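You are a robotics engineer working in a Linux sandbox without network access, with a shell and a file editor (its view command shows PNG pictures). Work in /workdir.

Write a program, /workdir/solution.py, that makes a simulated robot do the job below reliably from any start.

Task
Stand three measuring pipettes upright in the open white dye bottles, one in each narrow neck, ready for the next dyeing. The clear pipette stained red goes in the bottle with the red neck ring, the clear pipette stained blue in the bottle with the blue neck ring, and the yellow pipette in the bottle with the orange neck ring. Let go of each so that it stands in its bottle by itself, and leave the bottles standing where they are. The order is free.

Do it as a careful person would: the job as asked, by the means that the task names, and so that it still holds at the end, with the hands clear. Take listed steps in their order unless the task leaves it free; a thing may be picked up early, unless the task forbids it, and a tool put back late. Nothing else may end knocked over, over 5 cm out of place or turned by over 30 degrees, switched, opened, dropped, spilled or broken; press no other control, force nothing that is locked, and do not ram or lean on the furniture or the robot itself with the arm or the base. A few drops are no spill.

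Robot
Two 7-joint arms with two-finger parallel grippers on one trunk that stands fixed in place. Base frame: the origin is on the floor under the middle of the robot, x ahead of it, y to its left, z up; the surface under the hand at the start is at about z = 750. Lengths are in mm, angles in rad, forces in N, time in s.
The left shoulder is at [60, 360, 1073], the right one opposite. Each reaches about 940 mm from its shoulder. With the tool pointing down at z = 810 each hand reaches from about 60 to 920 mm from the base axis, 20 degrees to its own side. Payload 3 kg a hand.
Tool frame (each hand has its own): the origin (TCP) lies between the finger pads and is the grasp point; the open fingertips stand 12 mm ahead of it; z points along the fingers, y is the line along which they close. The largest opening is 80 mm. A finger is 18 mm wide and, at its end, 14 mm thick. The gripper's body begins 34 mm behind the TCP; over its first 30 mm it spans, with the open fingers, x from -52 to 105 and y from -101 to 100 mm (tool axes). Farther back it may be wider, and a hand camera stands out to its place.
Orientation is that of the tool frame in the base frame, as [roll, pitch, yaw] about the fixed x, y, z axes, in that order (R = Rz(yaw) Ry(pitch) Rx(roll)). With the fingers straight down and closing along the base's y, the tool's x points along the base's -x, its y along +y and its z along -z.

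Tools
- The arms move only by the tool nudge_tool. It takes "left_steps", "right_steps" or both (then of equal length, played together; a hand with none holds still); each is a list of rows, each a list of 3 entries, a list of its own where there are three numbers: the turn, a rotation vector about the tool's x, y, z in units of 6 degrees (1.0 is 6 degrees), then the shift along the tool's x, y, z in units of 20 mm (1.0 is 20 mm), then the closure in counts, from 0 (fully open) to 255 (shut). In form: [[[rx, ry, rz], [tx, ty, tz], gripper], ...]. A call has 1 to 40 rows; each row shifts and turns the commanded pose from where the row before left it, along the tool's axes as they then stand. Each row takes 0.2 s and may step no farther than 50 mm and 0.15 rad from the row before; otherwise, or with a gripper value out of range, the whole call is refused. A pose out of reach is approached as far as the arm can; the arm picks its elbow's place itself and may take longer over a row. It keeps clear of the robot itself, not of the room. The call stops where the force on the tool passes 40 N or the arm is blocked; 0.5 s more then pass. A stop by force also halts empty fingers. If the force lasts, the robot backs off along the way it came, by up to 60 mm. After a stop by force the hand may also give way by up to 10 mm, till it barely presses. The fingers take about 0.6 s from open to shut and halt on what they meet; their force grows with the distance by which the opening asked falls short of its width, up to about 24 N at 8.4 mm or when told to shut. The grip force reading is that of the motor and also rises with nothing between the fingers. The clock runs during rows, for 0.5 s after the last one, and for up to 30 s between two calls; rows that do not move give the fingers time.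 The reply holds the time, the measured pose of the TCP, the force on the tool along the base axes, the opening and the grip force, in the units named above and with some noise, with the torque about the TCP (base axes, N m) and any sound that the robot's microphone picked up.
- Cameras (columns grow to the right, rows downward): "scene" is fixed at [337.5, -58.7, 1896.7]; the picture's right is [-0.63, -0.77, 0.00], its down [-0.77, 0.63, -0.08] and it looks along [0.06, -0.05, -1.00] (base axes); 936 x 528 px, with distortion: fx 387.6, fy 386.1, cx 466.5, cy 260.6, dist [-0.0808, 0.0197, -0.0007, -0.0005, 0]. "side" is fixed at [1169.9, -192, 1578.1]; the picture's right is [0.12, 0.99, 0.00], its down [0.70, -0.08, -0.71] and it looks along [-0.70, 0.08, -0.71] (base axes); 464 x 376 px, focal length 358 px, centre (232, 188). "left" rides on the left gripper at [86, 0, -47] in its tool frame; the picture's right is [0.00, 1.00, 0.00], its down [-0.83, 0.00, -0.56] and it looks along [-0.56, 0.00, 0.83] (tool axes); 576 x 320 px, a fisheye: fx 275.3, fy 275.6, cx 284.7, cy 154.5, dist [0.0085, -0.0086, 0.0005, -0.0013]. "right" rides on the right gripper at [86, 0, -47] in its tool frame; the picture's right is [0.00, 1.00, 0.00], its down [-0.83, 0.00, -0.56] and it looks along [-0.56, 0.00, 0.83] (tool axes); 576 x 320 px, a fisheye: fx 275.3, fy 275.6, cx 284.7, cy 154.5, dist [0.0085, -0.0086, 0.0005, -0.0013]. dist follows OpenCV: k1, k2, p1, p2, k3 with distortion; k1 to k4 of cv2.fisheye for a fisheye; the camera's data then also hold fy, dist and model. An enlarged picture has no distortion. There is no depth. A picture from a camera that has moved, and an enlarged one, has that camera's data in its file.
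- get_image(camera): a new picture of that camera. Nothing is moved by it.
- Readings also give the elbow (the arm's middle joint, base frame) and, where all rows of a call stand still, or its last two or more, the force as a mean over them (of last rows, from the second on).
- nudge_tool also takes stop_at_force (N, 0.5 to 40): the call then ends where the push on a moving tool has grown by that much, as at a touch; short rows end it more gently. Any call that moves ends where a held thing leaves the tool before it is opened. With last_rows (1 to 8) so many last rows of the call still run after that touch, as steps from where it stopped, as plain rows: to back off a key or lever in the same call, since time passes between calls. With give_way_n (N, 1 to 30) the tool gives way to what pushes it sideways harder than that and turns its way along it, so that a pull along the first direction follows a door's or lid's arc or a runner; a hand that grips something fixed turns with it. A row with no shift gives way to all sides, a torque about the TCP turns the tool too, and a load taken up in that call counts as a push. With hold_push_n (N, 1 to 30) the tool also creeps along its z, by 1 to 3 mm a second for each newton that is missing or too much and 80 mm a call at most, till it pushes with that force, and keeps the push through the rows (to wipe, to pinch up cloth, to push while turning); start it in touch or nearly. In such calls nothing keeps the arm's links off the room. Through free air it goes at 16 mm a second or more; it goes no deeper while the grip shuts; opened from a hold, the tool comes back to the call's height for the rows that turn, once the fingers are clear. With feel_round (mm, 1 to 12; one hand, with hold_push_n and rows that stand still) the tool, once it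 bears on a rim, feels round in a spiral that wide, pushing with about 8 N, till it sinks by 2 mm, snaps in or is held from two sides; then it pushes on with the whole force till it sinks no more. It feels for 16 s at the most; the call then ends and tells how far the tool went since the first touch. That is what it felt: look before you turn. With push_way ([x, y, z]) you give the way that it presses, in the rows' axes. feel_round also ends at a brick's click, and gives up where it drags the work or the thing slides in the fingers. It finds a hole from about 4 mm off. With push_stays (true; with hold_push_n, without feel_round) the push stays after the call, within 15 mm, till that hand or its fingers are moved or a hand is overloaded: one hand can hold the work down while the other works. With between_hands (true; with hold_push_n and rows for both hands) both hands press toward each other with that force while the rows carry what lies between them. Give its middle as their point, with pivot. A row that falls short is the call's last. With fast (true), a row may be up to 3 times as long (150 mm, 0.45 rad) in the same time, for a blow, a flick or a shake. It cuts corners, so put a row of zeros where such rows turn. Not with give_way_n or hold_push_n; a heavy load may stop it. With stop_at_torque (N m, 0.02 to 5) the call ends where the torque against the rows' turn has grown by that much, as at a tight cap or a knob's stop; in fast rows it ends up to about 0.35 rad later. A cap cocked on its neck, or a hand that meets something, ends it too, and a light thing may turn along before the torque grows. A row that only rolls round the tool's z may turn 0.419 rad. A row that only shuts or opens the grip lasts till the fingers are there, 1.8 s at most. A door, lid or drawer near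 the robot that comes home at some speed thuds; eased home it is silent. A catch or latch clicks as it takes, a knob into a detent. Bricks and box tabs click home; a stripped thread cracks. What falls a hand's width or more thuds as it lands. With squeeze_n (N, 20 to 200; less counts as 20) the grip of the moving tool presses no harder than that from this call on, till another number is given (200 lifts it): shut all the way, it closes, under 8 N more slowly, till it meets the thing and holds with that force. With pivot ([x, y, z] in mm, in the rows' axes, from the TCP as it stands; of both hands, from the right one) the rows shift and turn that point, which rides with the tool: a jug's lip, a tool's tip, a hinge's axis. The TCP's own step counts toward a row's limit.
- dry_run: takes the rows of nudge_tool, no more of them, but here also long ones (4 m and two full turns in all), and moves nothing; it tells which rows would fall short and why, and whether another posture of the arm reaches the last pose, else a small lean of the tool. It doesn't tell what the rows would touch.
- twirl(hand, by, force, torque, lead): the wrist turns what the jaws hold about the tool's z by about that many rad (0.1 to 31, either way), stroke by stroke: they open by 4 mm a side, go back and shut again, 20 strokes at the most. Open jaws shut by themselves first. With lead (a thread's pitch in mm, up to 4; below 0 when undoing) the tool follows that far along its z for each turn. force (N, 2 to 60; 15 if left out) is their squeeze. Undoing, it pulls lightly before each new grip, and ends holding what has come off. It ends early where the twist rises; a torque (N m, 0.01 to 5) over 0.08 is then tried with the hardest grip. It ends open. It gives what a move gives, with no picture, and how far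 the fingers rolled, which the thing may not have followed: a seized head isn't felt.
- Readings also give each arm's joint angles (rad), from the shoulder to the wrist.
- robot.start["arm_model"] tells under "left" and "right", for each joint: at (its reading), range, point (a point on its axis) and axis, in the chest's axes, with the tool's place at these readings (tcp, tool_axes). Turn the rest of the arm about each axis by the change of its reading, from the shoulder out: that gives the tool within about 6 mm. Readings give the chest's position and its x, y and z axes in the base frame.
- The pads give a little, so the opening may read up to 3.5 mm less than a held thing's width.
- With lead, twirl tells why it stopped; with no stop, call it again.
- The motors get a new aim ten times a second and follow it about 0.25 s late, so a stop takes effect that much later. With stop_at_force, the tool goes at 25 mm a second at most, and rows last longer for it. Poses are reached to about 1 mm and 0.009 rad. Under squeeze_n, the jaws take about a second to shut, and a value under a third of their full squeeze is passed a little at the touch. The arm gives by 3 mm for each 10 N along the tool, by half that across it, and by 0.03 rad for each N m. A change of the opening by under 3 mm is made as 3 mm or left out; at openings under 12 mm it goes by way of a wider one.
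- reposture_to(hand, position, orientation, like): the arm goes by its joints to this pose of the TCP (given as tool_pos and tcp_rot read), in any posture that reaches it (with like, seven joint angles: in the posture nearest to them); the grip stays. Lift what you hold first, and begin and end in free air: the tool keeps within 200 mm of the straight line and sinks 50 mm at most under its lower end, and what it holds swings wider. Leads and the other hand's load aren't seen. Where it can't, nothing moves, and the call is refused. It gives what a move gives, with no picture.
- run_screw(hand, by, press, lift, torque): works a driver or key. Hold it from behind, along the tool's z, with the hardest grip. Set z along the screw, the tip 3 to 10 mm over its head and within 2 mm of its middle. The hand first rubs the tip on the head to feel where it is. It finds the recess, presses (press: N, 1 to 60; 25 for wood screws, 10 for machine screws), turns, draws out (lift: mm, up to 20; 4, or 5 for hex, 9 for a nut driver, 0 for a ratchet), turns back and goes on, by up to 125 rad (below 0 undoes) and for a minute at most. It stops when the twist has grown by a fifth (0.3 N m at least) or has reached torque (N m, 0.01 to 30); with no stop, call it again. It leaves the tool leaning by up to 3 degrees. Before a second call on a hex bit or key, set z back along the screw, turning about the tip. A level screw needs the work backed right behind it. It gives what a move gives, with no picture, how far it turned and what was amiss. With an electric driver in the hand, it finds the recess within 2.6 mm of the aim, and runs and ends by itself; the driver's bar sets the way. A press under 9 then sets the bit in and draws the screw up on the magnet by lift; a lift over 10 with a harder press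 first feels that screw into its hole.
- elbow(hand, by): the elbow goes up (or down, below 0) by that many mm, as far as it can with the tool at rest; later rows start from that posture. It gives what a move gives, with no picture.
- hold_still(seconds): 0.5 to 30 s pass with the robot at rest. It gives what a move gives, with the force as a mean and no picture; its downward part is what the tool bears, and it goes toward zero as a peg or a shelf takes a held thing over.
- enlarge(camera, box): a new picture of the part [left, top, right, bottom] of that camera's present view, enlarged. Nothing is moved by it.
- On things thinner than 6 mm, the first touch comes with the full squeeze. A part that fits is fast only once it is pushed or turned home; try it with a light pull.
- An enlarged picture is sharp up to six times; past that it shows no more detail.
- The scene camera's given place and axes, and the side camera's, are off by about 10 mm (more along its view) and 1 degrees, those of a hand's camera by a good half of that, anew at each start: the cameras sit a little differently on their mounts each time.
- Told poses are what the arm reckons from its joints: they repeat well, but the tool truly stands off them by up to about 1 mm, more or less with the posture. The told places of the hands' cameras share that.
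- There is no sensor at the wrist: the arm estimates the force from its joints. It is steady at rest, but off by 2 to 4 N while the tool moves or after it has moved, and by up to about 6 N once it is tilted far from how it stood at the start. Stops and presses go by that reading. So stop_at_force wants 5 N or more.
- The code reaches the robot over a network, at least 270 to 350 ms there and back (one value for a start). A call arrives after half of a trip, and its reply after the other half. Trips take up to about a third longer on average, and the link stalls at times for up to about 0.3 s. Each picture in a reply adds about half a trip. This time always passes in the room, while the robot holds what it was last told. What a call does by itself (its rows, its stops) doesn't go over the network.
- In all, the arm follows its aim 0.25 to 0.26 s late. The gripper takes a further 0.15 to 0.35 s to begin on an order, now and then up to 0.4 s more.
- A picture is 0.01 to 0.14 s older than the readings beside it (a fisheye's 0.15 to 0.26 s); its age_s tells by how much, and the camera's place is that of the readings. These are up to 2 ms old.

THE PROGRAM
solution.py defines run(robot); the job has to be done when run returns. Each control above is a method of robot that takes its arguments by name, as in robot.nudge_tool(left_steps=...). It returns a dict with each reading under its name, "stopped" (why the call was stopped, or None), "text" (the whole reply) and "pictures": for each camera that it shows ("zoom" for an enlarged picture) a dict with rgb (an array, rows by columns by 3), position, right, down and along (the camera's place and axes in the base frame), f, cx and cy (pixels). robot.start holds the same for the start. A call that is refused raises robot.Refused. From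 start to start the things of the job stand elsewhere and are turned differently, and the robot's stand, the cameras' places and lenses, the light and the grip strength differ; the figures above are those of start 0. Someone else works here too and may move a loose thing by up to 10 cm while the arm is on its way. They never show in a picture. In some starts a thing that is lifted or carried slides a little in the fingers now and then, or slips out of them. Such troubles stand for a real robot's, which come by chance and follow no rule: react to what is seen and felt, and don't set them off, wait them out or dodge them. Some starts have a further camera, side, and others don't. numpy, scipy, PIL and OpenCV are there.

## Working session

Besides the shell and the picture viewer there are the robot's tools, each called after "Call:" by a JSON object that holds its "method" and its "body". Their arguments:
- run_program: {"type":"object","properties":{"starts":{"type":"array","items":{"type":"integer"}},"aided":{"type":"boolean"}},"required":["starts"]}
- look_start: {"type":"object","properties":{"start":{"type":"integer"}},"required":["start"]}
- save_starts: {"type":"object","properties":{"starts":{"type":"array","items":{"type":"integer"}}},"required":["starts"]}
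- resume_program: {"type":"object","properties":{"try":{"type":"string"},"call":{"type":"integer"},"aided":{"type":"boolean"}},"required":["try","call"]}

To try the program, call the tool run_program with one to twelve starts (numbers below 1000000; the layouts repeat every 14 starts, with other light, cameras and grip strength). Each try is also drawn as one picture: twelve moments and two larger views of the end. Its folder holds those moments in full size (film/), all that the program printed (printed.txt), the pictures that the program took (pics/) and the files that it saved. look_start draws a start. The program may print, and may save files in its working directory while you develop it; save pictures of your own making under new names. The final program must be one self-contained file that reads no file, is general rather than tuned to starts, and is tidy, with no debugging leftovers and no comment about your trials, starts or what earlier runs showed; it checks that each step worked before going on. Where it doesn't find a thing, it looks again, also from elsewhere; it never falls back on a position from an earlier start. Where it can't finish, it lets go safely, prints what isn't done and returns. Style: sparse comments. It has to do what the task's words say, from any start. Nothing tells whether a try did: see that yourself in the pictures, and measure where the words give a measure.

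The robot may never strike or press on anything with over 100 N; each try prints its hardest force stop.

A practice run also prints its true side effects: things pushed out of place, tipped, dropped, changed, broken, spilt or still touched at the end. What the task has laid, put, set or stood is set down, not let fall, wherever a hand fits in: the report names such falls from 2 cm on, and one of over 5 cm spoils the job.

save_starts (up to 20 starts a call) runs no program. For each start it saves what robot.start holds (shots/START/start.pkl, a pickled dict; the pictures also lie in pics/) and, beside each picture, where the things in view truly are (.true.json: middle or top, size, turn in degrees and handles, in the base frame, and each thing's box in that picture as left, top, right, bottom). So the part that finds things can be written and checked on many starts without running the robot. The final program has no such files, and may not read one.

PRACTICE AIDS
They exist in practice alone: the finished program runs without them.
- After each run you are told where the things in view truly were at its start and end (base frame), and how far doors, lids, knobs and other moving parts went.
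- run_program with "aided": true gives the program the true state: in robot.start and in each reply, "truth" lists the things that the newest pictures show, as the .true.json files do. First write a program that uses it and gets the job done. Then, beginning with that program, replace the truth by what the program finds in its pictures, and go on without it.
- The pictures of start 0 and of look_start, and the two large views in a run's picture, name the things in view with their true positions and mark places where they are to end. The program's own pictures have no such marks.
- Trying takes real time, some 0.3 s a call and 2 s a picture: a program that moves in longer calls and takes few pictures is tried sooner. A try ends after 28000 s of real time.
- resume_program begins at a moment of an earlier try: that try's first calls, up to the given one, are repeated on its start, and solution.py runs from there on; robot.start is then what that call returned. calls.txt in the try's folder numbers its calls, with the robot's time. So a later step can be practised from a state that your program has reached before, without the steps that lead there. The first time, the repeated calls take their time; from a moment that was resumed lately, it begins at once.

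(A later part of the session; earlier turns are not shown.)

Call:
{"method": "run_program", "body": {"starts": [100,101,102,103,104,105,106,107]}}

```text
start 100: the program ran to its end; ended at 611 s after 217 calls; force stops 0; side effects: none; picture: runs/020_start100/film.png
truly, at the start (base frame, mm): red-stained pipette middle [757.0, 2.0, 801.0], turned 154.0 degrees; dye bottle middle [440.0, 100.0, 808.0], turned 90.0 degrees; blue-stained pipette middle [872.0, -185.0, 800.0], turned 93.0 degrees; dye bottle middle [390.0, -50.0, 808.0], turned 90.0 degrees; yellow pipette middle [579.0, 213.0, 755.0], turned -177.0 degrees; dye bottle middle [420.0, 220.0, 808.0], turned 90.0 degrees; orange-dotted dough ball middle [605.0, -180.0, 774.0], turned 90.0 degrees; orange-flecked dough ball middle [625.0, -268.0, 774.0], turned 90.0 degrees; plastic bowl middle [560.0, -310.0, 780.0], turned 90.0 degrees; blue-patched dough ball middle [672.0, -251.0, 775.0], turned 90.0 degrees; lid middle [370.0, 500.0, 861.0], turned 84.0 degrees; split dough ball middle [671.0, -119.0, 774.0], turned 90.0 degrees; plastic bowl middle [535.0, 300.0, 777.0], turned 90.0 degrees; dented dough ball middle [630.0, -379.0, 776.0], turned 90.0 degrees; lid middle [410.0, 390.0, 758.0], turned 90.0 degrees; lid middle [350.0, 360.0, 758.0], turned 90.0 degrees
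truly, at the end (base frame, mm): red-stained pipette middle [441.0, 100.0, 828.0], turned -102.0 degrees; dye bottle middle [440.0, 100.0, 808.0], turned 90.0 degrees; blue-stained pipette middle [388.0, -47.0, 831.0], turned 6.0 degrees; dye bottle middle [390.0, -50.0, 808.0], turned 90.0 degrees; yellow pipette middle [418.0, 223.0, 828.0], turned 89.0 degrees; dye bottle middle [420.0, 220.0, 808.0], turned 90.0 degrees; spray bottle trigger middle [421.0, 632.0, 975.0], turned to -0.0 degrees (shut 0.0, open 20.0); lid middle [370.0, 500.0, 861.0], turned 84.0 degrees; spray bottle middle [390.0, 650.0, 885.0], turned 150.0 degrees; dye bottle middle [370.0, 500.0, 808.0], turned 84.0 degrees; unopened bag of flour middle [365.0, -690.0, 834.0], turned 82.0 degrees
truly, parts that move: spray bottle trigger turns from 0 (shut) to 20 (open) degrees: -0 at the start, -0 to -0 on the way, -0 at the end; yellow pipette bulb slides from 0 (shut) to 6 (open) mm: -0 at the start, -0 to -0 on the way, -0 at the end; red-stained pipette bulb slides from 0 (shut) to 6 (open) mm: -0 at the start, -0 to 6 on the way, -0 at the end; blue-stained pipette bulb slides from 0 (shut) to 6 (open) mm: -0 at the start, -0 to 3.2 on the way, -0 at the end; green pipette bulb slides from 0 (shut) to 6 (open) mm: -0 at the start, -0 to -0 on the way, -0 at the end
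blue pipette: the fingers met something beside the pipette

start 101: the program ran to its end; ended at 637 s after 213 calls; force stops 0; side effects: none; picture: runs/020_start101/film.png
truly, at the start (base frame, mm): red-stained pipette middle [757.0, 1.0, 801.0], turned 154.0 degrees; dye bottle middle [440.0, 100.0, 808.0], turned 90.0 degrees; blue-stained pipette middle [872.0, -186.0, 800.0], turned 93.0 degrees; dye bottle middle [390.0, -50.0, 808.0], turned 90.0 degrees; yellow pipette middle [343.0, 158.0, 755.0], turned -62.0 degrees; dye bottle middle [420.0, 220.0, 808.0], turned 90.0 degrees; orange-dotted dough ball middle [605.0, -180.0, 774.0], turned 90.0 degrees; plastic bowl middle [560.0, -310.0, 780.0], turned 90.0 degrees; orange-flecked dough ball middle [625.0, -268.0, 774.0], turned 90.0 degrees; plastic bowl middle [535.0, 300.0, 777.0], turned 90.0 degrees; blue-patched dough ball middle [672.0, -251.0, 775.0], turned 90.0 degrees; spray bottle trigger middle [422.0, 632.0, 975.0], turned to -0.0 degrees (shut 0.0, open 20.0); scrap of dried leaf middle [408.0, -218.0, 752.0], turned 90.0 degrees; split dough ball middle [671.0, -119.0, 774.0], turned 90.0 degrees; green pipette middle [637.0, 318.0, 755.0], turned 101.0 degrees; plastic bowl middle [525.0, 455.0, 777.0], turned 90.0 degrees
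truly, at the end (base frame, mm): red-stained pipette middle [442.0, 101.0, 828.0], turned -52.0 degrees; dye bottle middle [440.0, 100.0, 808.0], turned 90.0 degrees; blue-stained pipette middle [394.0, -51.0, 831.0], turned 128.0 degrees; dye bottle middle [390.0, -50.0, 808.0], turned 90.0 degrees; yellow pipette middle [423.0, 222.0, 828.0], turned 45.0 degrees; dye bottle middle [420.0, 220.0, 808.0], turned 90.0 degrees; spray bottle trigger middle [422.0, 632.0, 975.0], turned to -0.0 degrees (shut 0.0, open 20.0); lid middle [370.0, 500.0, 861.0], turned 84.0 degrees; spray bottle middle [390.0, 650.0, 885.0], turned 150.0 degrees; unopened bag of flour middle [365.0, -690.0, 834.0], turned 82.0 degrees; dye bottle middle [370.0, 500.0, 808.0], turned 84.0 degrees
truly, parts that move: spray bottle trigger turns from 0 (shut) to 20 (open) degrees: -0 at the start, -0 to -0 on the way, -0 at the end; red-stained pipette bulb slides from 0 (shut) to 6 (open) mm: -0 at the start, -0 to 6 on the way, -0 at the end; yellow pipette bulb slides from 0 (shut) to 6 (open) mm: -0 at the start, -0 to -0 on the way, -0 at the end; blue-stained pipette bulb slides from 0 (shut) to 6 (open) mm: -0 at the start, -0 to 6 on the way, -0 at the end; green pipette bulb slides from 0 (shut) to 6 (open) mm: -0 at the start, -0 to -0 on the way, -0 at the end
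yellow pipette: reposture_to was refused: it found no way there; nothing moved

start 102: the program ran to its end; ended at 675 s after 231 calls; force stops 0; side effects: none; picture: runs/020_start102/film.png
truly, at the start (base frame, mm): red-stained pipette middle [757.0, 2.0, 801.0], turned 154.0 degrees; dye bottle middle [440.0, 100.0, 808.0], turned 90.0 degrees; blue-stained pipette middle [872.0, -185.0, 800.0], turned 93.0 degrees; dye bottle middle [390.0, -50.0, 808.0], turned 90.0 degrees; yellow pipette middle [581.0, 192.0, 755.0], turned -169.0 degrees; dye bottle middle [420.0, 220.0, 808.0], turned 90.0 degrees; orange-dotted dough ball middle [605.0, -180.0, 774.0], turned 90.0 degrees; lid middle [370.0, 500.0, 861.0], turned 84.0 degrees; split dough ball middle [671.0, -119.0, 774.0], turned 90.0 degrees; orange-flecked dough ball middle [625.0, -268.0, 774.0], turned 90.0 degrees; blue-patched dough ball middle [672.0, -251.0, 775.0], turned 90.0 degrees; plastic bowl middle [535.0, 300.0, 777.0], turned 90.0 degrees; plastic bowl middle [560.0, -310.0, 780.0], turned 90.0 degrees; lid middle [410.0, 390.0, 758.0], turned 90.0 degrees; lid middle [350.0, 360.0, 758.0], turned 90.0 degrees; spray bottle trigger middle [421.0, 632.0, 975.0], turned to -0.0 degrees (shut 0.0, open 20.0)
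truly, at the end (base frame, mm): red-stained pipette middle [439.0, 101.0, 828.0], turned -136.0 degrees; dye bottle middle [440.0, 100.0, 808.0], turned 90.0 degrees; blue-stained pipette middle [391.0, -47.0, 832.0], turned -55.0 degrees; dye bottle middle [390.0, -50.0, 808.0], turned 90.0 degrees; yellow pipette middle [420.0, 226.0, 827.0], turned -98.0 degrees; dye bottle middle [420.0, 220.0, 808.0], turned 90.0 degrees; spray bottle trigger middle [421.0, 632.0, 975.0], turned to -0.0 degrees (shut 0.0, open 20.0); lid middle [370.0, 500.0, 861.0], turned 84.0 degrees; spray bottle middle [390.0, 650.0, 885.0], turned 150.0 degrees; unopened bag of flour middle [365.0, -690.0, 834.0], turned 82.0 degrees; dye bottle middle [370.0, 500.0, 808.0], turned 84.0 degrees
truly, parts that move: spray bottle trigger turns from 0 (shut) to 20 (open) degrees: -0 at the start, -0 to -0 on the way, -0 at the end; red-stained pipette bulb slides from 0 (shut) to 6 (open) mm: -0 at the start, -0 to 6 on the way, -0 at the end; blue-stained pipette bulb slides from 0 (shut) to 6 (open) mm: -0 at the start, -0 to 2.9 on the way, -0 at the end; yellow pipette bulb slides from 0 (shut) to 6 (open) mm: -0 at the start, -0 to 6 on the way, -0 at the end; green pipette bulb slides from 0 (shut) to 6 (open) mm: -0 at the start, -0 to -0 on the way, -0 at the end
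blue pipette: the hands have no room at the bottle

start 103: the program ran to its end; ended at 542 s after 197 calls; force stops 0; side effects: none; picture: runs/020_start103/film.png
truly, at the start (base frame, mm): red-stained pipette middle [707.0, -48.0, 801.0], turned 154.0 degrees; dye bottle middle [390.0, 50.0, 808.0], turned 90.0 degrees; blue-stained pipette middle [822.0, -235.0, 800.0], turned 93.0 degrees; dye bottle middle [340.0, -100.0, 808.0], turned 90.0 degrees; yellow pipette middle [315.0, 48.0, 755.0], turned -92.0 degrees; dye bottle middle [370.0, 170.0, 808.0], turned 90.0 degrees; orange-dotted dough ball middle [555.0, -230.0, 774.0], turned 90.0 degrees; split dough ball middle [621.0, -169.0, 774.0], turned 90.0 degrees; blue-patched dough ball middle [622.0, -301.0, 775.0], turned 90.0 degrees; orange-flecked dough ball middle [575.0, -318.0, 774.0], turned 90.0 degrees; plastic bowl middle [510.0, -360.0, 780.0], turned 90.0 degrees; orange and pink dough ball middle [721.0, -130.0, 775.0], turned 90.0 degrees; all-blue dough ball middle [774.0, -232.0, 775.0], turned 90.0 degrees; blue-striped dough ball middle [726.0, -340.0, 775.0], turned 90.0 degrees; speckled dough ball middle [770.0, -286.0, 775.0], turned 90.0 degrees; dented dough ball middle [580.0, -429.0, 776.0], turned 90.0 degrees
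truly, at the end (base frame, mm): red-stained pipette middle [393.0, 52.0, 828.0], turned -21.0 degrees; dye bottle middle [390.0, 50.0, 808.0], turned 90.0 degrees; blue-stained pipette middle [341.0, -96.0, 831.0], turned -98.0 degrees; dye bottle middle [340.0, -100.0, 808.0], turned 90.0 degrees; yellow pipette middle [371.0, 176.0, 827.0], turned -119.0 degrees; dye bottle middle [370.0, 170.0, 808.0], turned 90.0 degrees; spray bottle trigger middle [372.0, 582.0, 975.0], turned to -0.0 degrees (shut 0.0, open 20.0); lid middle [320.0, 450.0, 861.0], turned 84.0 degrees; spray bottle middle [340.0, 600.0, 885.0], turned 150.0 degrees
truly, parts that move: spray bottle trigger turns from 0 (shut) to 20 (open) degrees: -0 at the start, -0 to -0 on the way, -0 at the end; yellow pipette bulb slides from 0 (shut) to 6 (open) mm: -0 at the start, -0 to 6 on the way, -0 at the end; red-stained pipette bulb slides from 0 (shut) to 6 (open) mm: -0 at the start, -0 to 6.1 on the way, -0 at the end; blue-stained pipette bulb slides from 0 (shut) to 6 (open) mm: -0 at the start, -0 to 4.2 on the way, -0 at the end; green pipette bulb slides from 0 (shut) to 6 (open) mm: -0 at the start, -0 to -0 on the way, -0 at the end

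start 104: the program ran to its end; ended at 498 s after 177 calls; force stops 0; side effects: none; picture: runs/020_start104/film.png
truly, at the start (base frame, mm): red-stained pipette middle [757.0, 52.0, 801.0], turned 154.0 degrees; dye bottle middle [440.0, 150.0, 808.0], turned 90.0 degrees; blue-stained pipette middle [872.0, -135.0, 800.0], turned 93.0 degrees; dye bottle middle [390.0, 0.0, 808.0], turned 90.0 degrees; yellow pipette middle [365.0, 161.0, 755.0], turned 111.0 degrees; dye bottle middle [420.0, 270.0, 808.0], turned 90.0 degrees; orange-dotted dough ball middle [605.0, -130.0, 774.0], turned 90.0 degrees; plastic bowl middle [560.0, -260.0, 780.0], turned 90.0 degrees; orange-flecked dough ball middle [625.0, -218.0, 774.0], turned 90.0 degrees; plastic bowl middle [535.0, 350.0, 777.0], turned 90.0 degrees; split dough ball middle [671.0, -69.0, 774.0], turned 90.0 degrees; scrap of dried leaf middle [408.0, -168.0, 752.0], turned 90.0 degrees; blue-patched dough ball middle [672.0, -201.0, 775.0], turned 90.0 degrees; lid middle [370.0, 550.0, 861.0], turned 84.0 degrees; dark dried chickpea middle [413.0, -252.0, 753.0], turned 90.0 degrees; green pipette middle [637.0, 368.0, 755.0], turned 101.0 degrees
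truly, at the end (base frame, mm): red-stained pipette middle [441.0, 151.0, 828.0], turned -25.0 degrees; dye bottle middle [440.0, 150.0, 808.0], turned 90.0 degrees; blue-stained pipette middle [388.0, 2.0, 831.0], turned 7.0 degrees; dye bottle middle [390.0, 0.0, 808.0], turned 90.0 degrees; yellow pipette middle [420.0, 271.0, 828.0], turned -158.0 degrees; dye bottle middle [420.0, 270.0, 808.0], turned 90.0 degrees; spray bottle trigger middle [421.0, 682.0, 975.0], turned to -0.0 degrees (shut 0.0, open 20.0); lid middle [370.0, 550.0, 861.0], turned 84.0 degrees; spray bottle middle [390.0, 700.0, 885.0], turned 150.0 degrees; unopened bag of flour middle [365.0, -640.0, 834.0], turned 82.0 degrees; dye bottle middle [370.0, 550.0, 808.0], turned 84.0 degrees
truly, parts that move: spray bottle trigger turns from 0 (shut) to 20 (open) degrees: -0 at the start, -0 to -0 on the way, -0 at the end; yellow pipette bulb slides from 0 (shut) to 6 (open) mm: -0 at the start, -0 to 6 on the way, -0 at the end; red-stained pipette bulb slides from 0 (shut) to 6 (open) mm: -0 at the start, -0 to 6 on the way, -0 at the end; blue-stained pipette bulb slides from 0 (shut) to 6 (open) mm: -0 at the start, -0 to 2.8 on the way, -0 at the end; green pipette bulb slides from 0 (shut) to 6 (open) mm: -0 at the start, -0 to -0 on the way, -0 at the end; kitchen scale tare button slides from 0 (shut) to 2 (open) mm: -0 at the start, -0 to -0 on the way, -0 at the end

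start 105: the program ran to its end; ended at 534 s after 187 calls; force stops 0; side effects: none; picture: runs/020_start105/film.png
truly, at the start (base frame, mm): red-stained pipette middle [757.0, 2.0, 801.0], turned 154.0 degrees; dye bottle middle [440.0, 100.0, 808.0], turned 90.0 degrees; blue-stained pipette middle [872.0, -185.0, 800.0], turned 93.0 degrees; dye bottle middle [390.0, -50.0, 808.0], turned 90.0 degrees; yellow pipette middle [711.0, 247.0, 755.0], turned 95.0 degrees; dye bottle middle [420.0, 220.0, 808.0], turned 90.0 degrees; plastic bowl middle [535.0, 300.0, 777.0], turned 90.0 degrees; blue-patched dough ball middle [672.0, -251.0, 775.0], turned 90.0 degrees; orange-dotted dough ball middle [605.0, -180.0, 774.0], turned 90.0 degrees; orange-flecked dough ball middle [625.0, -268.0, 774.0], turned 90.0 degrees; split dough ball middle [671.0, -119.0, 774.0], turned 90.0 degrees; plastic bowl middle [560.0, -310.0, 780.0], turned 90.0 degrees; lid middle [370.0, 500.0, 861.0], turned 84.0 degrees; green pipette middle [637.0, 318.0, 755.0], turned 101.0 degrees; blue-striped dough ball middle [776.0, -290.0, 775.0], turned 90.0 degrees; plastic bowl middle [525.0, 455.0, 777.0], turned 90.0 degrees
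truly, at the end (base frame, mm): red-stained pipette middle [441.0, 100.0, 828.0], turned -71.0 degrees; dye bottle middle [440.0, 100.0, 808.0], turned 90.0 degrees; blue-stained pipette middle [388.0, -47.0, 830.0], turned -28.0 degrees; dye bottle middle [390.0, -50.0, 808.0], turned 90.0 degrees; dye bottle middle [420.0, 220.0, 808.0], turned 90.0 degrees; spray bottle trigger middle [421.0, 632.0, 975.0], turned to -0.0 degrees (shut 0.0, open 20.0); lid middle [370.0, 500.0, 861.0], turned 84.0 degrees; spray bottle middle [390.0, 650.0, 885.0], turned 150.0 degrees; unopened bag of flour middle [365.0, -690.0, 834.0], turned 82.0 degrees; dye bottle middle [370.0, 500.0, 808.0], turned 84.0 degrees
truly, parts that move: spray bottle trigger turns from 0 (shut) to 20 (open) degrees: -0 at the start, -0 to -0 on the way, -0 at the end; red-stained pipette bulb slides from 0 (shut) to 6 (open) mm: -0 at the start, -0 to 6 on the way, -0 at the end; blue-stained pipette bulb slides from 0 (shut) to 6 (open) mm: -0 at the start, -0 to 6 on the way, -0 at the end; yellow pipette bulb slides from 0 (shut) to 6 (open) mm: -0 at the start, -0 to 6 on the way, -0 at the end; green pipette bulb slides from 0 (shut) to 6 (open) mm: -0 at the start, -0 to -0 on the way, -0 at the end

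start 106: the program ran to its end; ended at 567 s after 197 calls; force stops 0; side effects: none; picture: runs/020_start106/film.png
truly, at the start (base frame, mm): red-stained pipette middle [707.0, 1.0, 801.0], turned 154.0 degrees; dye bottle middle [390.0, 100.0, 808.0], turned 90.0 degrees; blue-stained pipette middle [822.0, -186.0, 800.0], turned 93.0 degrees; dye bottle middle [340.0, -50.0, 808.0], turned 90.0 degrees; yellow pipette middle [562.0, 186.0, 755.0], turned 173.0 degrees; dye bottle middle [370.0, 220.0, 808.0], turned 90.0 degrees; orange-dotted dough ball middle [555.0, -180.0, 774.0], turned 90.0 degrees; split dough ball middle [621.0, -119.0, 774.0], turned 90.0 degrees; orange-flecked dough ball middle [575.0, -268.0, 774.0], turned 90.0 degrees; plastic bowl middle [510.0, -310.0, 780.0], turned 90.0 degrees; blue-patched dough ball middle [622.0, -251.0, 775.0], turned 90.0 degrees; plastic bowl middle [485.0, 300.0, 777.0], turned 90.0 degrees; green pipette middle [587.0, 318.0, 755.0], turned 101.0 degrees; scrap of dried leaf middle [358.0, -218.0, 752.0], turned 90.0 degrees; orange and pink dough ball middle [721.0, -81.0, 775.0], turned 90.0 degrees; dented dough ball middle [580.0, -379.0, 776.0], turned 90.0 degrees
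truly, at the end (base frame, mm): red-stained pipette middle [389.0, 101.0, 828.0], turned -152.0 degrees; dye bottle middle [390.0, 100.0, 808.0], turned 90.0 degrees; blue-stained pipette middle [338.0, -49.0, 830.0], turned 23.0 degrees; dye bottle middle [340.0, -50.0, 808.0], turned 90.0 degrees; yellow pipette middle [373.0, 221.0, 828.0], turned 68.0 degrees; dye bottle middle [370.0, 220.0, 808.0], turned 90.0 degrees; spray bottle trigger middle [372.0, 632.0, 975.0], turned to -0.0 degrees (shut 0.0, open 20.0); lid middle [320.0, 500.0, 861.0], turned 84.0 degrees; spray bottle middle [340.0, 650.0, 885.0], turned 150.0 degrees
truly, parts that move: spray bottle trigger turns from 0 (shut) to 20 (open) degrees: -0 at the start, -0 to -0 on the way, -0 at the end; yellow pipette bulb slides from 0 (shut) to 6 (open) mm: -0 at the start, -0 to -0 on the way, -0 at the end; green pipette bulb slides from 0 (shut) to 6 (open) mm: -0 at the start, -0 to -0 on the way, -0 at the end; red-stained pipette bulb slides from 0 (shut) to 6 (open) mm: -0 at the start, -0 to 6 on the way, -0 at the end; blue-stained pipette bulb slides from 0 (shut) to 6 (open) mm: -0 at the start, -0 to 6 on the way, -0 at the end

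start 107: the program ran to its end; ended at 564 s after 206 calls; force stops 0; side effects: none; picture: runs/020_start107/film.png
truly, at the start (base frame, mm): red-stained pipette middle [707.0, 2.0, 801.0], turned 154.0 degrees; dye bottle middle [390.0, 100.0, 808.0], turned 90.0 degrees; blue-stained pipette middle [822.0, -185.0, 800.0], turned 93.0 degrees; dye bottle middle [340.0, -50.0, 808.0], turned 90.0 degrees; yellow pipette middle [312.0, 117.0, 755.0], turned -79.0 degrees; dye bottle middle [370.0, 220.0, 808.0], turned 90.0 degrees; green pipette middle [587.0, 318.0, 755.0], turned 101.0 degrees; plastic bowl middle [485.0, 300.0, 777.0], turned 90.0 degrees; dye brush middle [732.0, 345.0, 756.0], turned -95.0 degrees; wet dough lump middle [696.0, 81.0, 763.0]; plastic bowl middle [475.0, 455.0, 777.0], turned 90.0 degrees; orange-dotted dough ball middle [555.0, -180.0, 774.0], turned 90.0 degrees; split dough ball middle [621.0, -119.0, 774.0], turned 90.0 degrees; blue-patched dough ball middle [622.0, -251.0, 775.0], turned 90.0 degrees; dried dough tile middle [860.0, 331.0, 754.0], turned 84.0 degrees; orange-flecked dough ball middle [575.0, -268.0, 774.0], turned 90.0 degrees
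truly, at the end (base frame, mm): red-stained pipette middle [392.0, 101.0, 828.0], turned -40.0 degrees; dye bottle middle [390.0, 100.0, 808.0], turned 90.0 degrees; blue-stained pipette middle [344.0, -48.0, 831.0], turned -149.0 degrees; dye bottle middle [340.0, -50.0, 808.0], turned 90.0 degrees; yellow pipette middle [371.0, 222.0, 828.0], turned -135.0 degrees; dye bottle middle [370.0, 220.0, 808.0], turned 90.0 degrees; spray bottle trigger middle [371.0, 632.0, 975.0], turned to -0.0 degrees (shut 0.0, open 20.0); lid middle [320.0, 500.0, 861.0], turned 84.0 degrees; spray bottle middle [340.0, 650.0, 885.0], turned 150.0 degrees
truly, parts that move: spray bottle trigger turns from 0 (shut) to 20 (open) degrees: -0 at the start, -0 to -0 on the way, -0 at the end; red-stained pipette bulb slides from 0 (shut) to 6 (open) mm: -0 at the start, -0 to 4.2 on the way, -0 at the end; blue-stained pipette bulb slides from 0 (shut) to 6 (open) mm: -0 at the start, -0 to 6 on the way, -0 at the end; yellow pipette bulb slides from 0 (shut) to 6 (open) mm: -0 at the start, -0 to 6 on the way, -0 at the end; green pipette bulb slides from 0 (shut) to 6 (open) mm: -0 at the start, -0 to -0 on the way, -0 at the end
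yellow pipette: the pipette has shifted in the fingers
```

```bash
cd /workdir; grep -n "SETBACK\|REFUSED\|go failed" runs/020_*/notes.txt | cut -c1-260; grep -h "fit_standing" runs/020_*/notes.txt | cut -c1-100
```

```text
runs/020_start100/notes.txt:94:[150  438s] pick SETBACK the fingers met something beside the pipette
runs/020_start101/notes.txt:8:[ 37  128s]   REFUSED reposture_to it found no way there; nothing moved {'position': [324.67, 191.87, 909.51], 'like': [1.34, 0.54, -0.1, 1.74, -0.47, 1.19, -0.83]} from [-0.496, -0.565, -0.002, 2.18, -0.002, 1.527, -0.501] [0.417
runs/020_start101/notes.txt:9:[ 37  128s] pick SETBACK reposture_to was refused: it found no way there; nothing moved
runs/020_start102/notes.txt:95:[157  458s] hover SETBACK the hands have no room at the bottle
runs/020_start102/notes.txt:96:[157  458s] aim SETBACK the hands have no room at the bottle
runs/020_start102/notes.txt:97:[157  458s] stand SETBACK the hands have no room at the bottle
runs/020_start103/notes.txt:40:[ 71  197s]   REFUSED reposture_to it found no way there; nothing moved {'position': [389.96, 540.12, 1243.0], 'like': [-0.51, -0.56, 0.01, 2.18, 0.0, 1.53, -0.5]} from [0.325, 0.565, 0.229, 1.768, -0.005, 2.353, -3.032] [1.22, -
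runs/020_start103/notes.txt:41:[ 71  197s]   REFUSED reposture_to it found no way there; nothing moved {'position': [389.95, 540.12, 1313.0], 'like': [-0.51, -0.51, 0.01, 1.95, 0.0, 1.7, -0.5]} from [0.325, 0.565, 0.229, 1.768, -0.005, 2.353, -3.032] [1.22, -0
runs/020_start103/notes.txt:42:[ 71  197s]   REFUSED reposture_to it found no way there; nothing moved {'position': [389.96, 470.12, 1243.0], 'like': [-0.34, -0.65, 0.02, 2.24, 0.01, 1.55, -0.33]} from [0.325, 0.565, 0.229, 1.768, -0.005, 2.353, -3.032] [1.22,
runs/020_start103/notes.txt:43:[ 71  197s]   REFUSED reposture_to it found no way there; nothing moved {'position': [389.96, 470.12, 1312.99], 'like': [-0.35, -0.59, 0.02, 2.01, 0.01, 1.72, -0.33]} from [0.325, 0.565, 0.229, 1.768, -0.005, 2.353, -3.032] [1.22
runs/020_start103/notes.txt:44:[ 72  202s]   REFUSED reposture_to it found no way there; nothing moved {'position': [459.95, 540.14, 1242.86], 'like': [-0.42, -0.37, 0.0, 2.02, 0.0, 1.49, -0.42]} from [0.0, 0.093, 0.061, 1.897, 0.003, 1.92, -1.733] [1.22, -0.0
runs/020_start103/notes.txt:45:[ 72  202s]   REFUSED reposture_to it found no way there; nothing moved {'position': [459.95, 540.12, 1313.0], 'like': [-0.43, -0.33, 0.01, 1.79, 0.0, 1.67, -0.42]} from [0.0, 0.093, 0.061, 1.897, 0.003, 1.92, -1.733] [1.22, -0.0
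runs/020_start103/notes.txt:46:[ 72  202s]   go failed left
runs/020_start103/notes.txt:126:[179  519s]   REFUSED reposture_to it found no way there; nothing moved {'position': [244.71, -40.13, 970.02], 'like': [1.48, 0.23, -0.03, 2.16, -0.72, 1.58, 1.06]} from [1.086, 0.812, -0.058, 1.11, -0.213, 2.093, 1.593] [-0.536
runs/020_start107/notes.txt:34:[ 67  189s] stand SETBACK the pipette has shifted in the fingers
[205  586s] fit_standing 0.52 m=[419.7 219.  828.7] a=[-0.001, 0.088, 0.996]
[209  592s] fit_standing 0.57 m=[440.6  98.4 828.1] a=[-0.009, -0.034, 0.999]
[216  605s] fit_standing 0.50 m=[387.2 -53.4 831.5] a=[0.189, 0.088, 0.978]
[200  609s] fit_standing 0.64 m=[421.6 221.6 827.8] a=[0.015, 0.009, 1.0]
[204  617s] fit_standing 0.58 m=[440.6  99.7 827.4] a=[0.036, -0.041, 0.998]
[211  632s] fit_standing 0.41 m=[391.2 -48.8 828.5] a=[-0.094, 0.109, 0.99]
[219  646s] fit_standing 0.44 m=[424.  226.  827.4] a=[-0.078, -0.185, 0.98]
[223  655s] fit_standing 0.43 m=[435.8 101.1 828. ] a=[0.005, -0.05, 0.999]
[230  669s] fit_standing 0.57 m=[389.2 -46.3 831. ] a=[0.125, -0.166, 0.978]
[177  516s] fit_standing 0.64 m=[371.4 175.8 827.2] a=[-0.087, -0.171, 0.981]
[181  523s] fit_standing 0.64 m=[392.6  51.5 827.4] a=[0.028, -0.012, 1.0]
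[189  538s] fit_standing 0.63 m=[337.9 -97.  830.6] a=[-0.018, -0.188, 0.982]
[165  471s] fit_standing 0.63 m=[417.4 268.7 827.8] a=[-0.048, -0.004, 0.999]
[169  479s] fit_standing 0.50 m=[442.9 152.4 828. ] a=[0.015, -0.074, 0.997]
[176  493s] fit_standing 0.60 m=[3.875e+02 4.000e-01 8.315e+02] a=[0.2, 0.01, 0.98]
[175  506s] fit_standing 0.65 m=[420.6 225.4 827.9] a=[0.004, -0.185, 0.983]
[179  513s] fit_standing 0.53 m=[440.   97.3 828.3] a=[0.019, -0.031, 0.999]
[186  528s] fit_standing 0.50 m=[390.  -48.5 829.7] a=[0.126, -0.077, 0.989]
[185  542s] fit_standing 0.58 m=[371.4 222.1 827.6] a=[0.005, 0.015, 1.0]
[189  549s] fit_standing 0.56 m=[386.   99.1 828.2] a=[-0.012, -0.01, 1.0]
[196  563s] fit_standing 0.50 m=[340.1 -52.  830. ] a=[0.122, 0.104, 0.987]
[193  538s] fit_standing 0.68 m=[370.  220.7 828.6] a=[-0.067, -0.066, 0.996]
[197  544s] fit_standing 0.51 m=[392.7  97.7 828.7] a=[0.01, -0.017, 1.0]
[205  560s] fit_standing 0.48 m=[340.3 -48.  829.3] a=[-0.102, -0.105, 0.989]
```

View /workdir/runs/020_start105/film.png

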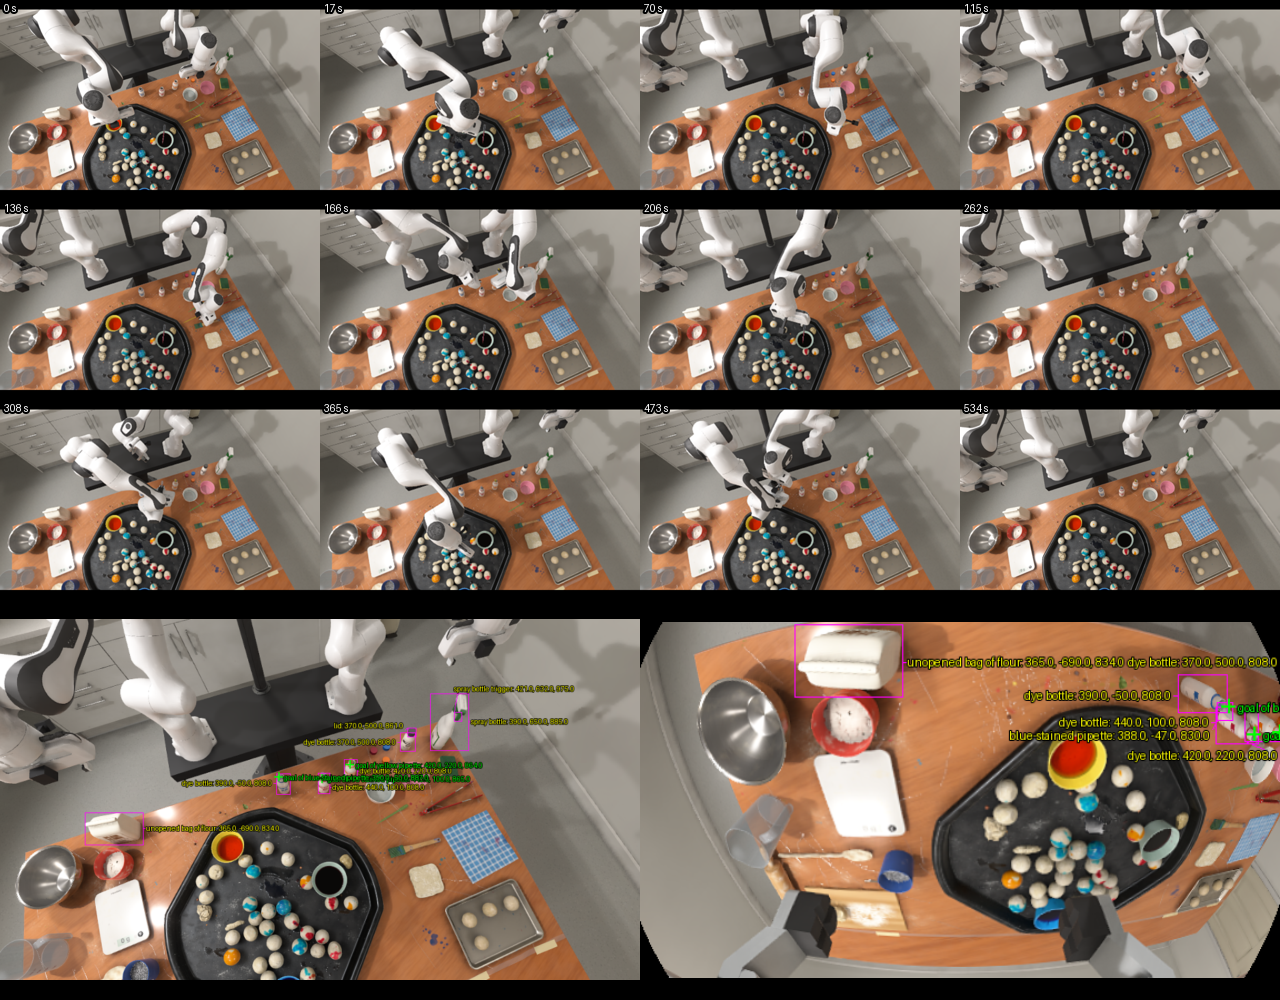

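```bash
cd /workdir; export OMP_NUM_THREADS=1 OPENBLAS_NUM_THREADS=1; python lg.py runs/020_start105/log_175_standing.pkl runs/020_start107/log_067_stray.pkl; sed -n '84,112p' runs/020_start100/notes.txt | cut -c1-200; echo; sed -n '85,108p' runs/020_start102/notes.txt | cut -c1-200; echo; sed -n '20,48p' runs/020_start107/notes.txt | cut -c1-200; echo;  sed -n '5,16p' runs/020_start101/notes.txt | cut -c1-400; sed -n '36,50p' runs/020_start103/notes.txt | cut -c1-330
```

```text
runs/020_start105/log_175_standing.pkl fit [420.6  225.35 827.86] [ 0.   -0.19  0.98] 0.65 truth None
runs/020_start107/log_067_stray.pkl fit [371.11 219.   899.93] [ 0. -0.  1.] 0.72 truth None
[142  414s] plan_grip 6s right u=-8 a=76 flip=1 roll=-24 open=34 cost 1.25 [ 868.9 -193.1  805.4] 0.82 m=[ 871.2 -185.   799.2] a=[-0.054, 0.999, -0.0]
[143  423s]   grip right 34.0 34.2
[146  430s]   slide right True [ 859.2 -193.9  877.7] err [ 0.1 -0.3  0.4] F [-1.4, -0.4, -1.8]
[147  430s] stray 0.8 score 0.52
[147  430s] still_there True
[148  433s]   slide right True [ 858.4 -193.5  827.4] err [-0.7  0.1  0.1] F [-1.3, -1.1, -0.1]
[149  436s]   stopped nudge_tool stopped in row 11 (right hand): the force on the tool changed by as much as was asked; the commanded pose now lies on the row's line, as far along as 
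[149  436s]   slide right False [ 865.4 -193.5  814.4] err [-3.5 -0.4  9. ] F [-1.2, -1.0, -1.4]
[150  438s]   stopped nudge_tool stopped in row 4 (right hand): the force on the tool changed by as much as was asked; the commanded pose now lies on the row's line, as far along as t
[150  438s]   slide right False [ 866.  -193.7  812.4] err [-2.9 -0.6  7. ] F [-1.9, -1.0, -1.0]
[150  438s] pick SETBACK the fingers met something beside the pipette
[151  440s]   slide right True [ 865.9 -193.7  911.3] err [ 0.2  0.1 -1.1] F [-0.7, -1.2, -1.5]
[151  440s] recover done
[152  441s]   grip right 80.0 80.0
[164  462s] bottles {}
[164  462s] find_rods 12s 6 0.56 [ 872. -185.  800.] [0.0, 0.86, 0.0] | 0.39 [ 822. -404.  760.] [0.0, 0.0, 0.0] | 0.36 [ 827. -329.  775.] [0.0, 0.0, 0.01] | 0.32 [ 794. -231.  771.] [0.0, -0.03, 0.0
[166  491s] plan_grip 6s right u=-8 a=76 flip=1 roll=-24 open=34 cost 0.96 [ 870.2 -193.2  806.5] 0.82 m=[ 872.4 -185.1  800.2] a=[-0.07, 0.997, -0.009]
[167  500s]   grip right 34.0 34.4
[170  509s]   slide right True [ 861.  -193.1  878.4] err [ 0.6  0.6 -0. ] F [-0.7, -1.1, -1.5]
[171  509s] stray 0.8 score 0.53
[171  509s] still_there True
[172  512s]   slide right True [ 860.9 -193.1  829. ] err [0.5 0.6 0.6] F [-0.2, -0.7, -2.1]
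[173  516s]   slide right True [ 869.  -193.1  807.1] err [-1.2  0.1  0.6] F [-0.4, -1.4, 0.7]
[174  518s]   grip right 0 6.6
[175  520s]   slide right True [ 868.7 -193.7  926.6] err [-0.4 -0.6  0.5] F [-1.3, -1.2, -1.7]
[175  520s] pick done blue
[178  529s]   slide right True [394.7 -53.5 955.1] err [-0.3  1.   0.6] F [0.8, 0.0, -3.5]
[178  529s] come_in right [395.  -54.5 954.5] z [-0.69, 0.69, -0.24] x [0.17, -0.17, -0.97]
[178  529s] hover right 0s cost 2.22 depth 40.0 z [-0.69, 0.69, -0.24]

[146  434s]   slide right True [ 868.3 -192.7  804.7] err [-1.2 -0.2 -0.1] F [-0.8, 0.9, -0.4]
[147  437s]   grip right 0 6.6
[148  439s]   slide right True [ 868.3 -193.4  924.5] err [ 0.  -1.  -0.1] F [0.0, 1.1, -1.2]
[148  439s] pick done blue
[152  448s]   slide right True [394.6 -53.4 955.2] err [ 0.4 -0.5  0.5] F [2.3, 0.8, 0.5]
[152  448s] come_in right [394.2 -52.9 954.7] z [-0.69, 0.69, -0.24] x [0.17, -0.17, -0.97]
[152  448s] hover right 0s cost 1.96 depth 40.0 z [-0.69, 0.69, -0.24]
[153  450s]   grip left 80.0 79.5
[157  458s] fit_load 0.4s right 0.42 m=[-8.5 -0.6  2. ] a=[-0.99, 0.005, -0.144] shift 8.8 w 6.4 base [392.2 -50.1 963. ] each [0.39, 0.45]
[157  458s] bottles {'blue': [390.2, -49.8, 866.5]}
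[157  458s] hover SETBACK the hands have no room at the bottle
[157  458s] aim SETBACK the hands have no room at the bottle
[157  458s] stand SETBACK the hands have no room at the bottle
[158  461s]   slide right True [394.5 -53.2 995. ] err [-0.1  0.2 -0.2] F [1.1, 1.4, -1.5]
[158  461s] recover done
[162  488s]   slide right True [514.7 108.9 771.9] err [-0.1 -1.9  0.4] F [-0.9, 0.2, -0.4]
[163  490s]   grip right 30.0 30.2
[164  492s]   slide right True [514.7 108.8 931.9] err [-0.2 -0.1 -0.2] F [-0.8, 0.7, -1.5]
[164  492s] put_down done blue
[178  520s] bottles {'red': [440.2, 100.4, 866.2], 'yellow': [419.9, 220.8, 865.7]}
[178  520s] find_rods 10s 6 0.60 [521. 102. 755.] [0.0, 0.67, 0.0] | 0.27 [531.  96. 756.] [0.0, 0.46, 0.0] | 0.27 [794.  93. 777.] [0.0, 0.0, 0.0] | 0.25 [527. -40. 806.] [0.0, 0.0, 0.0] | 0.24 [ 387
[180  546s] plan_grip 6s right u=2 a=76 flip=1 roll=0 open=38 cost 1.87 [522.7 101.1 764.1] 0.80 m=[521.2 101.9 754.7] a=[0.852, -0.522, 0.034]
[181  554s]   grip right 38.5 38.4
[184  564s]   slide right True [521.4 101.3 838.2] err [-0.7 -0.4  0.1] F [0.2, 1.0, -0.4]

[ 50  155s] hover left 0s cost 1.08 depth 110.0 z [-0.84, 0.48, -0.26]
[ 57  167s] fit_load 0.3s left 0.78 m=[50.5  3.1 20.3] a=[-0.97, 0.005, -0.242] shift 4.1 w 6.4 base [369.1 216.6 964.2] each [0.79, 0.77]
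[ 57  167s] bottles {'yellow': [371.2, 219.5, 865.4]}
[ 58  169s]   slide left True [ 379.3  218.4 1015.1] err [-0.  -0.2 -0.2] F [4.0, -0.7, -1.4]
[ 58  169s] hover left 0s cost 0.58 depth 110.0 z [-0.84, 0.49, -0.24]
[ 63  183s] fit_load 0.3s left 0.72 m=[48.8  3.  19.3] a=[-0.969, 0.003, -0.246] shift 2.2 w 6.4 base [371.5 219.4 963.1] each [0.62, 0.81]
[ 63  183s] bottles {'yellow': [370.7, 219.1, 866.4]}
[ 63  183s] way [  -0.8   -0.3 -131.8]
[ 64  186s]   slide left True [378.1 218.7 998.8] err [-0.3  0.4  0.5] F [3.8, -1.4, -1.3]
[ 65  186s] bottle check [0.1 1.8 0. ] 0.54
[ 65  186s] stray 0.8 score 0.73
[ 66  189s]   slide left True [378.8 218.2 951.9] err [ 0.4 -0.1 -0.4] F [3.1, -0.5, -4.0]
[ 67  189s] bottle check [-0.1  1.7  0. ] 0.48
[ 67  189s] stray inf score 0.20
[ 67  189s] stand SETBACK the pipette has shifted in the fingers
[ 68  191s]   slide left True [ 378.3  218.2 1012.5] err [-0.5 -0.   0.6] F [3.8, 0.2, -3.5]
[ 68  191s] recover done
[ 69  193s]   slide left True [ 378.6  218.9 1013.7] err [ 0.5  0.4 -0.7] F [3.7, 1.6, -2.9]
[ 69  193s] hover left 0s cost 0.68 depth 110.0 z [-0.84, 0.49, -0.25]
[ 75  206s] fit_load 0.4s left 0.78 m=[50.1  3.1 20.7] a=[-0.97, 0.002, -0.245] shift 2.0 w 6.4 base [370.1 219.9 960. ] each [0.79, 0.77]
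[ 75  206s] bottles {'yellow': [370.4, 219.8, 865.9]}
[ 75  206s] way [   0.3   -0.1 -130.1]
[ 76  208s]   slide left True [378.7 218.4 999.4] err [-0.3 -0.1 -0.1] F [3.9, -0.8, -3.0]
[ 77  208s] bottle check [-0.  -0.1  0. ] 0.54
[ 77  208s] stray 0.0 score 0.73
[ 78  211s]   slide left True [379.2 218.6 954.1] err [0.2 0.1 0.6] F [3.2, -0.1, -2.5]
[ 79  211s] bottle check [ 0.  -0.1  0. ] 0.51
[ 79  211s] stray 0.0 score 0.71
[ 80  216s]   slide left True [379.6 218.1 883.2] err [ 0.6 -0.4 -0.3] F [4.7, 0.8, -3.8]

[ 34   89s] find_rods 17s 6 0.71 [344. 157. 755.] [0.0, 0.0, 1.0] | 0.38 [394.  64. 759.] [0.0, 0.0, 0.0] | 0.28 [346. 153. 755.] [0.0, 0.0, 0.67]
[ 35  119s] plan_grip 2s right u=-38 a=120 flip=-1 roll=0 open=38 cost 2.32 [325.3 191.2 765.5] 1.01 m=[343.5 157.5 754.7] a=[0.473, -0.881, 0.036]
[ 36  124s]   grip right 38.5 39.0
[ 37  128s]   REFUSED reposture_to it found no way there; nothing moved {'position': [324.67, 191.87, 909.51], 'like': [1.34, 0.54, -0.1, 1.74, -0.47, 1.19, -0.83]} from [-0.496, -0.565, -0.002, 2.18, -0.002, 1.527, -0.501] [0.417, -0.016, -0.024, 1.96, -0.265, 1.36, -0.635] right
[ 37  128s] pick SETBACK reposture_to was refused: it found no way there; nothing moved
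[ 37  128s] recover done
[ 50  152s] bottles {'red': [439.3, 100.0, 867.0], 'yellow': [419.4, 219.8, 866.7]}
[ 50  152s] find_rods 14s 6 0.73 [343. 158. 755.] [0.0, 0.0, 1.0] | 0.39 [394.  64. 758.] [0.0, 0.0, 0.0] | 0.30 [ 444. -137.  765.] [0.0, 0.1, 0.0] | 0.28 [346. 154. 755.] [0.0, 0.0, 0.69] | 0.25 [401. -90. 774.] [0.0, -0.61, 0.0]
[ 51  180s] plan_grip 4s right u=-48 a=105 flip=-1 roll=0 open=38 cost 2.37 [320.5 200.3 764.9] 1.03 m=[343.4 157.7 755.1] a=[0.472, -0.881, 0.033]
[ 52  184s]   grip right 38.5 39.0
[ 55  194s]   slide right True [320.9 201.5 839.3] err [1.  0.6 0.4] F [-1.3, 0.5, 0.8]
[ 56  194s] stray 0.8 score 0.81
[ 69  194s]   grip left 48.0 48.0
[ 70  196s]   slide left True [377.3 170.4 961. ] err [ 0.2 -0.3 -0.2] F [1.1, -2.6, -3.0]
[ 71  197s]   slide left True [ 377.4  170.1 1001.2] err [ 0.1 -0.3  0.2] F [1.6, -1.3, -2.4]
[ 71  197s] stand done yellow
[ 71  197s]   REFUSED reposture_to it found no way there; nothing moved {'position': [389.96, 540.12, 1243.0], 'like': [-0.51, -0.56, 0.01, 2.18, 0.0, 1.53, -0.5]} from [0.325, 0.565, 0.229, 1.768, -0.005, 2.353, -3.032] [1.22, -0.073, 0.157, 2.384, -1.19, 0.707, -2.772] left
[ 71  197s]   REFUSED reposture_to it found no way there; nothing moved {'position': [389.95, 540.12, 1313.0], 'like': [-0.51, -0.51, 0.01, 1.95, 0.0, 1.7, -0.5]} from [0.325, 0.565, 0.229, 1.768, -0.005, 2.353, -3.032] [1.22, -0.073, 0.157, 2.384, -1.19, 0.707, -2.772] left
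[ 71  197s]   REFUSED reposture_to it found no way there; nothing moved {'position': [389.96, 470.12, 1243.0], 'like': [-0.34, -0.65, 0.02, 2.24, 0.01, 1.55, -0.33]} from [0.325, 0.565, 0.229, 1.768, -0.005, 2.353, -3.032] [1.22, -0.073, 0.157, 2.384, -1.19, 0.707, -2.772] left
[ 71  197s]   REFUSED reposture_to it found no way there; nothing moved {'position': [389.96, 470.12, 1312.99], 'like': [-0.35, -0.59, 0.02, 2.01, 0.01, 1.72, -0.33]} from [0.325, 0.565, 0.229, 1.768, -0.005, 2.353, -3.032] [1.22, -0.073, 0.157, 2.384, -1.19, 0.707, -2.772] left
[ 72  202s]   REFUSED reposture_to it found no way there; nothing moved {'position': [459.95, 540.14, 1242.86], 'like': [-0.42, -0.37, 0.0, 2.02, 0.0, 1.49, -0.42]} from [0.0, 0.093, 0.061, 1.897, 0.003, 1.92, -1.733] [1.22, -0.073, 0.157, 2.384, -1.19, 0.707, -2.772] left
[ 72  202s]   REFUSED reposture_to it found no way there; nothing moved {'position': [459.95, 540.12, 1313.0], 'like': [-0.43, -0.33, 0.01, 1.79, 0.0, 1.67, -0.42]} from [0.0, 0.093, 0.061, 1.897, 0.003, 1.92, -1.733] [1.22, -0.073, 0.157, 2.384, -1.19, 0.707, -2.772] left
[ 72  202s]   go failed left
[ 84  228s] bottles {}
[ 84  228s] find_rods 10s 6 0.63 [706. -49. 800.] [1.0, 0.0, 0.0] | 0.49 [ 820. -235.  800.] [0.0, 0.4, 0.0] | 0.27 [768. -98. 764.] [0.1, 0.0, 0.0] | 0.27 [706.  81. 786.] [0.0, 0.0, 0.0] | 0.26 [693. -43. 806.] [1.0, 0.0, 0.0]
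[ 87  258s] plan_grip 7s right u=-18 a=76 flip=1 roll=0 open=34 cost 0.61 [723.3 -58.2 800.4] 0.93 m=[705.7 -49.5 800.4] a=[-0.822, 0.407, 0.398]
[ 88  269s]   grip right 34.0 33.1
```

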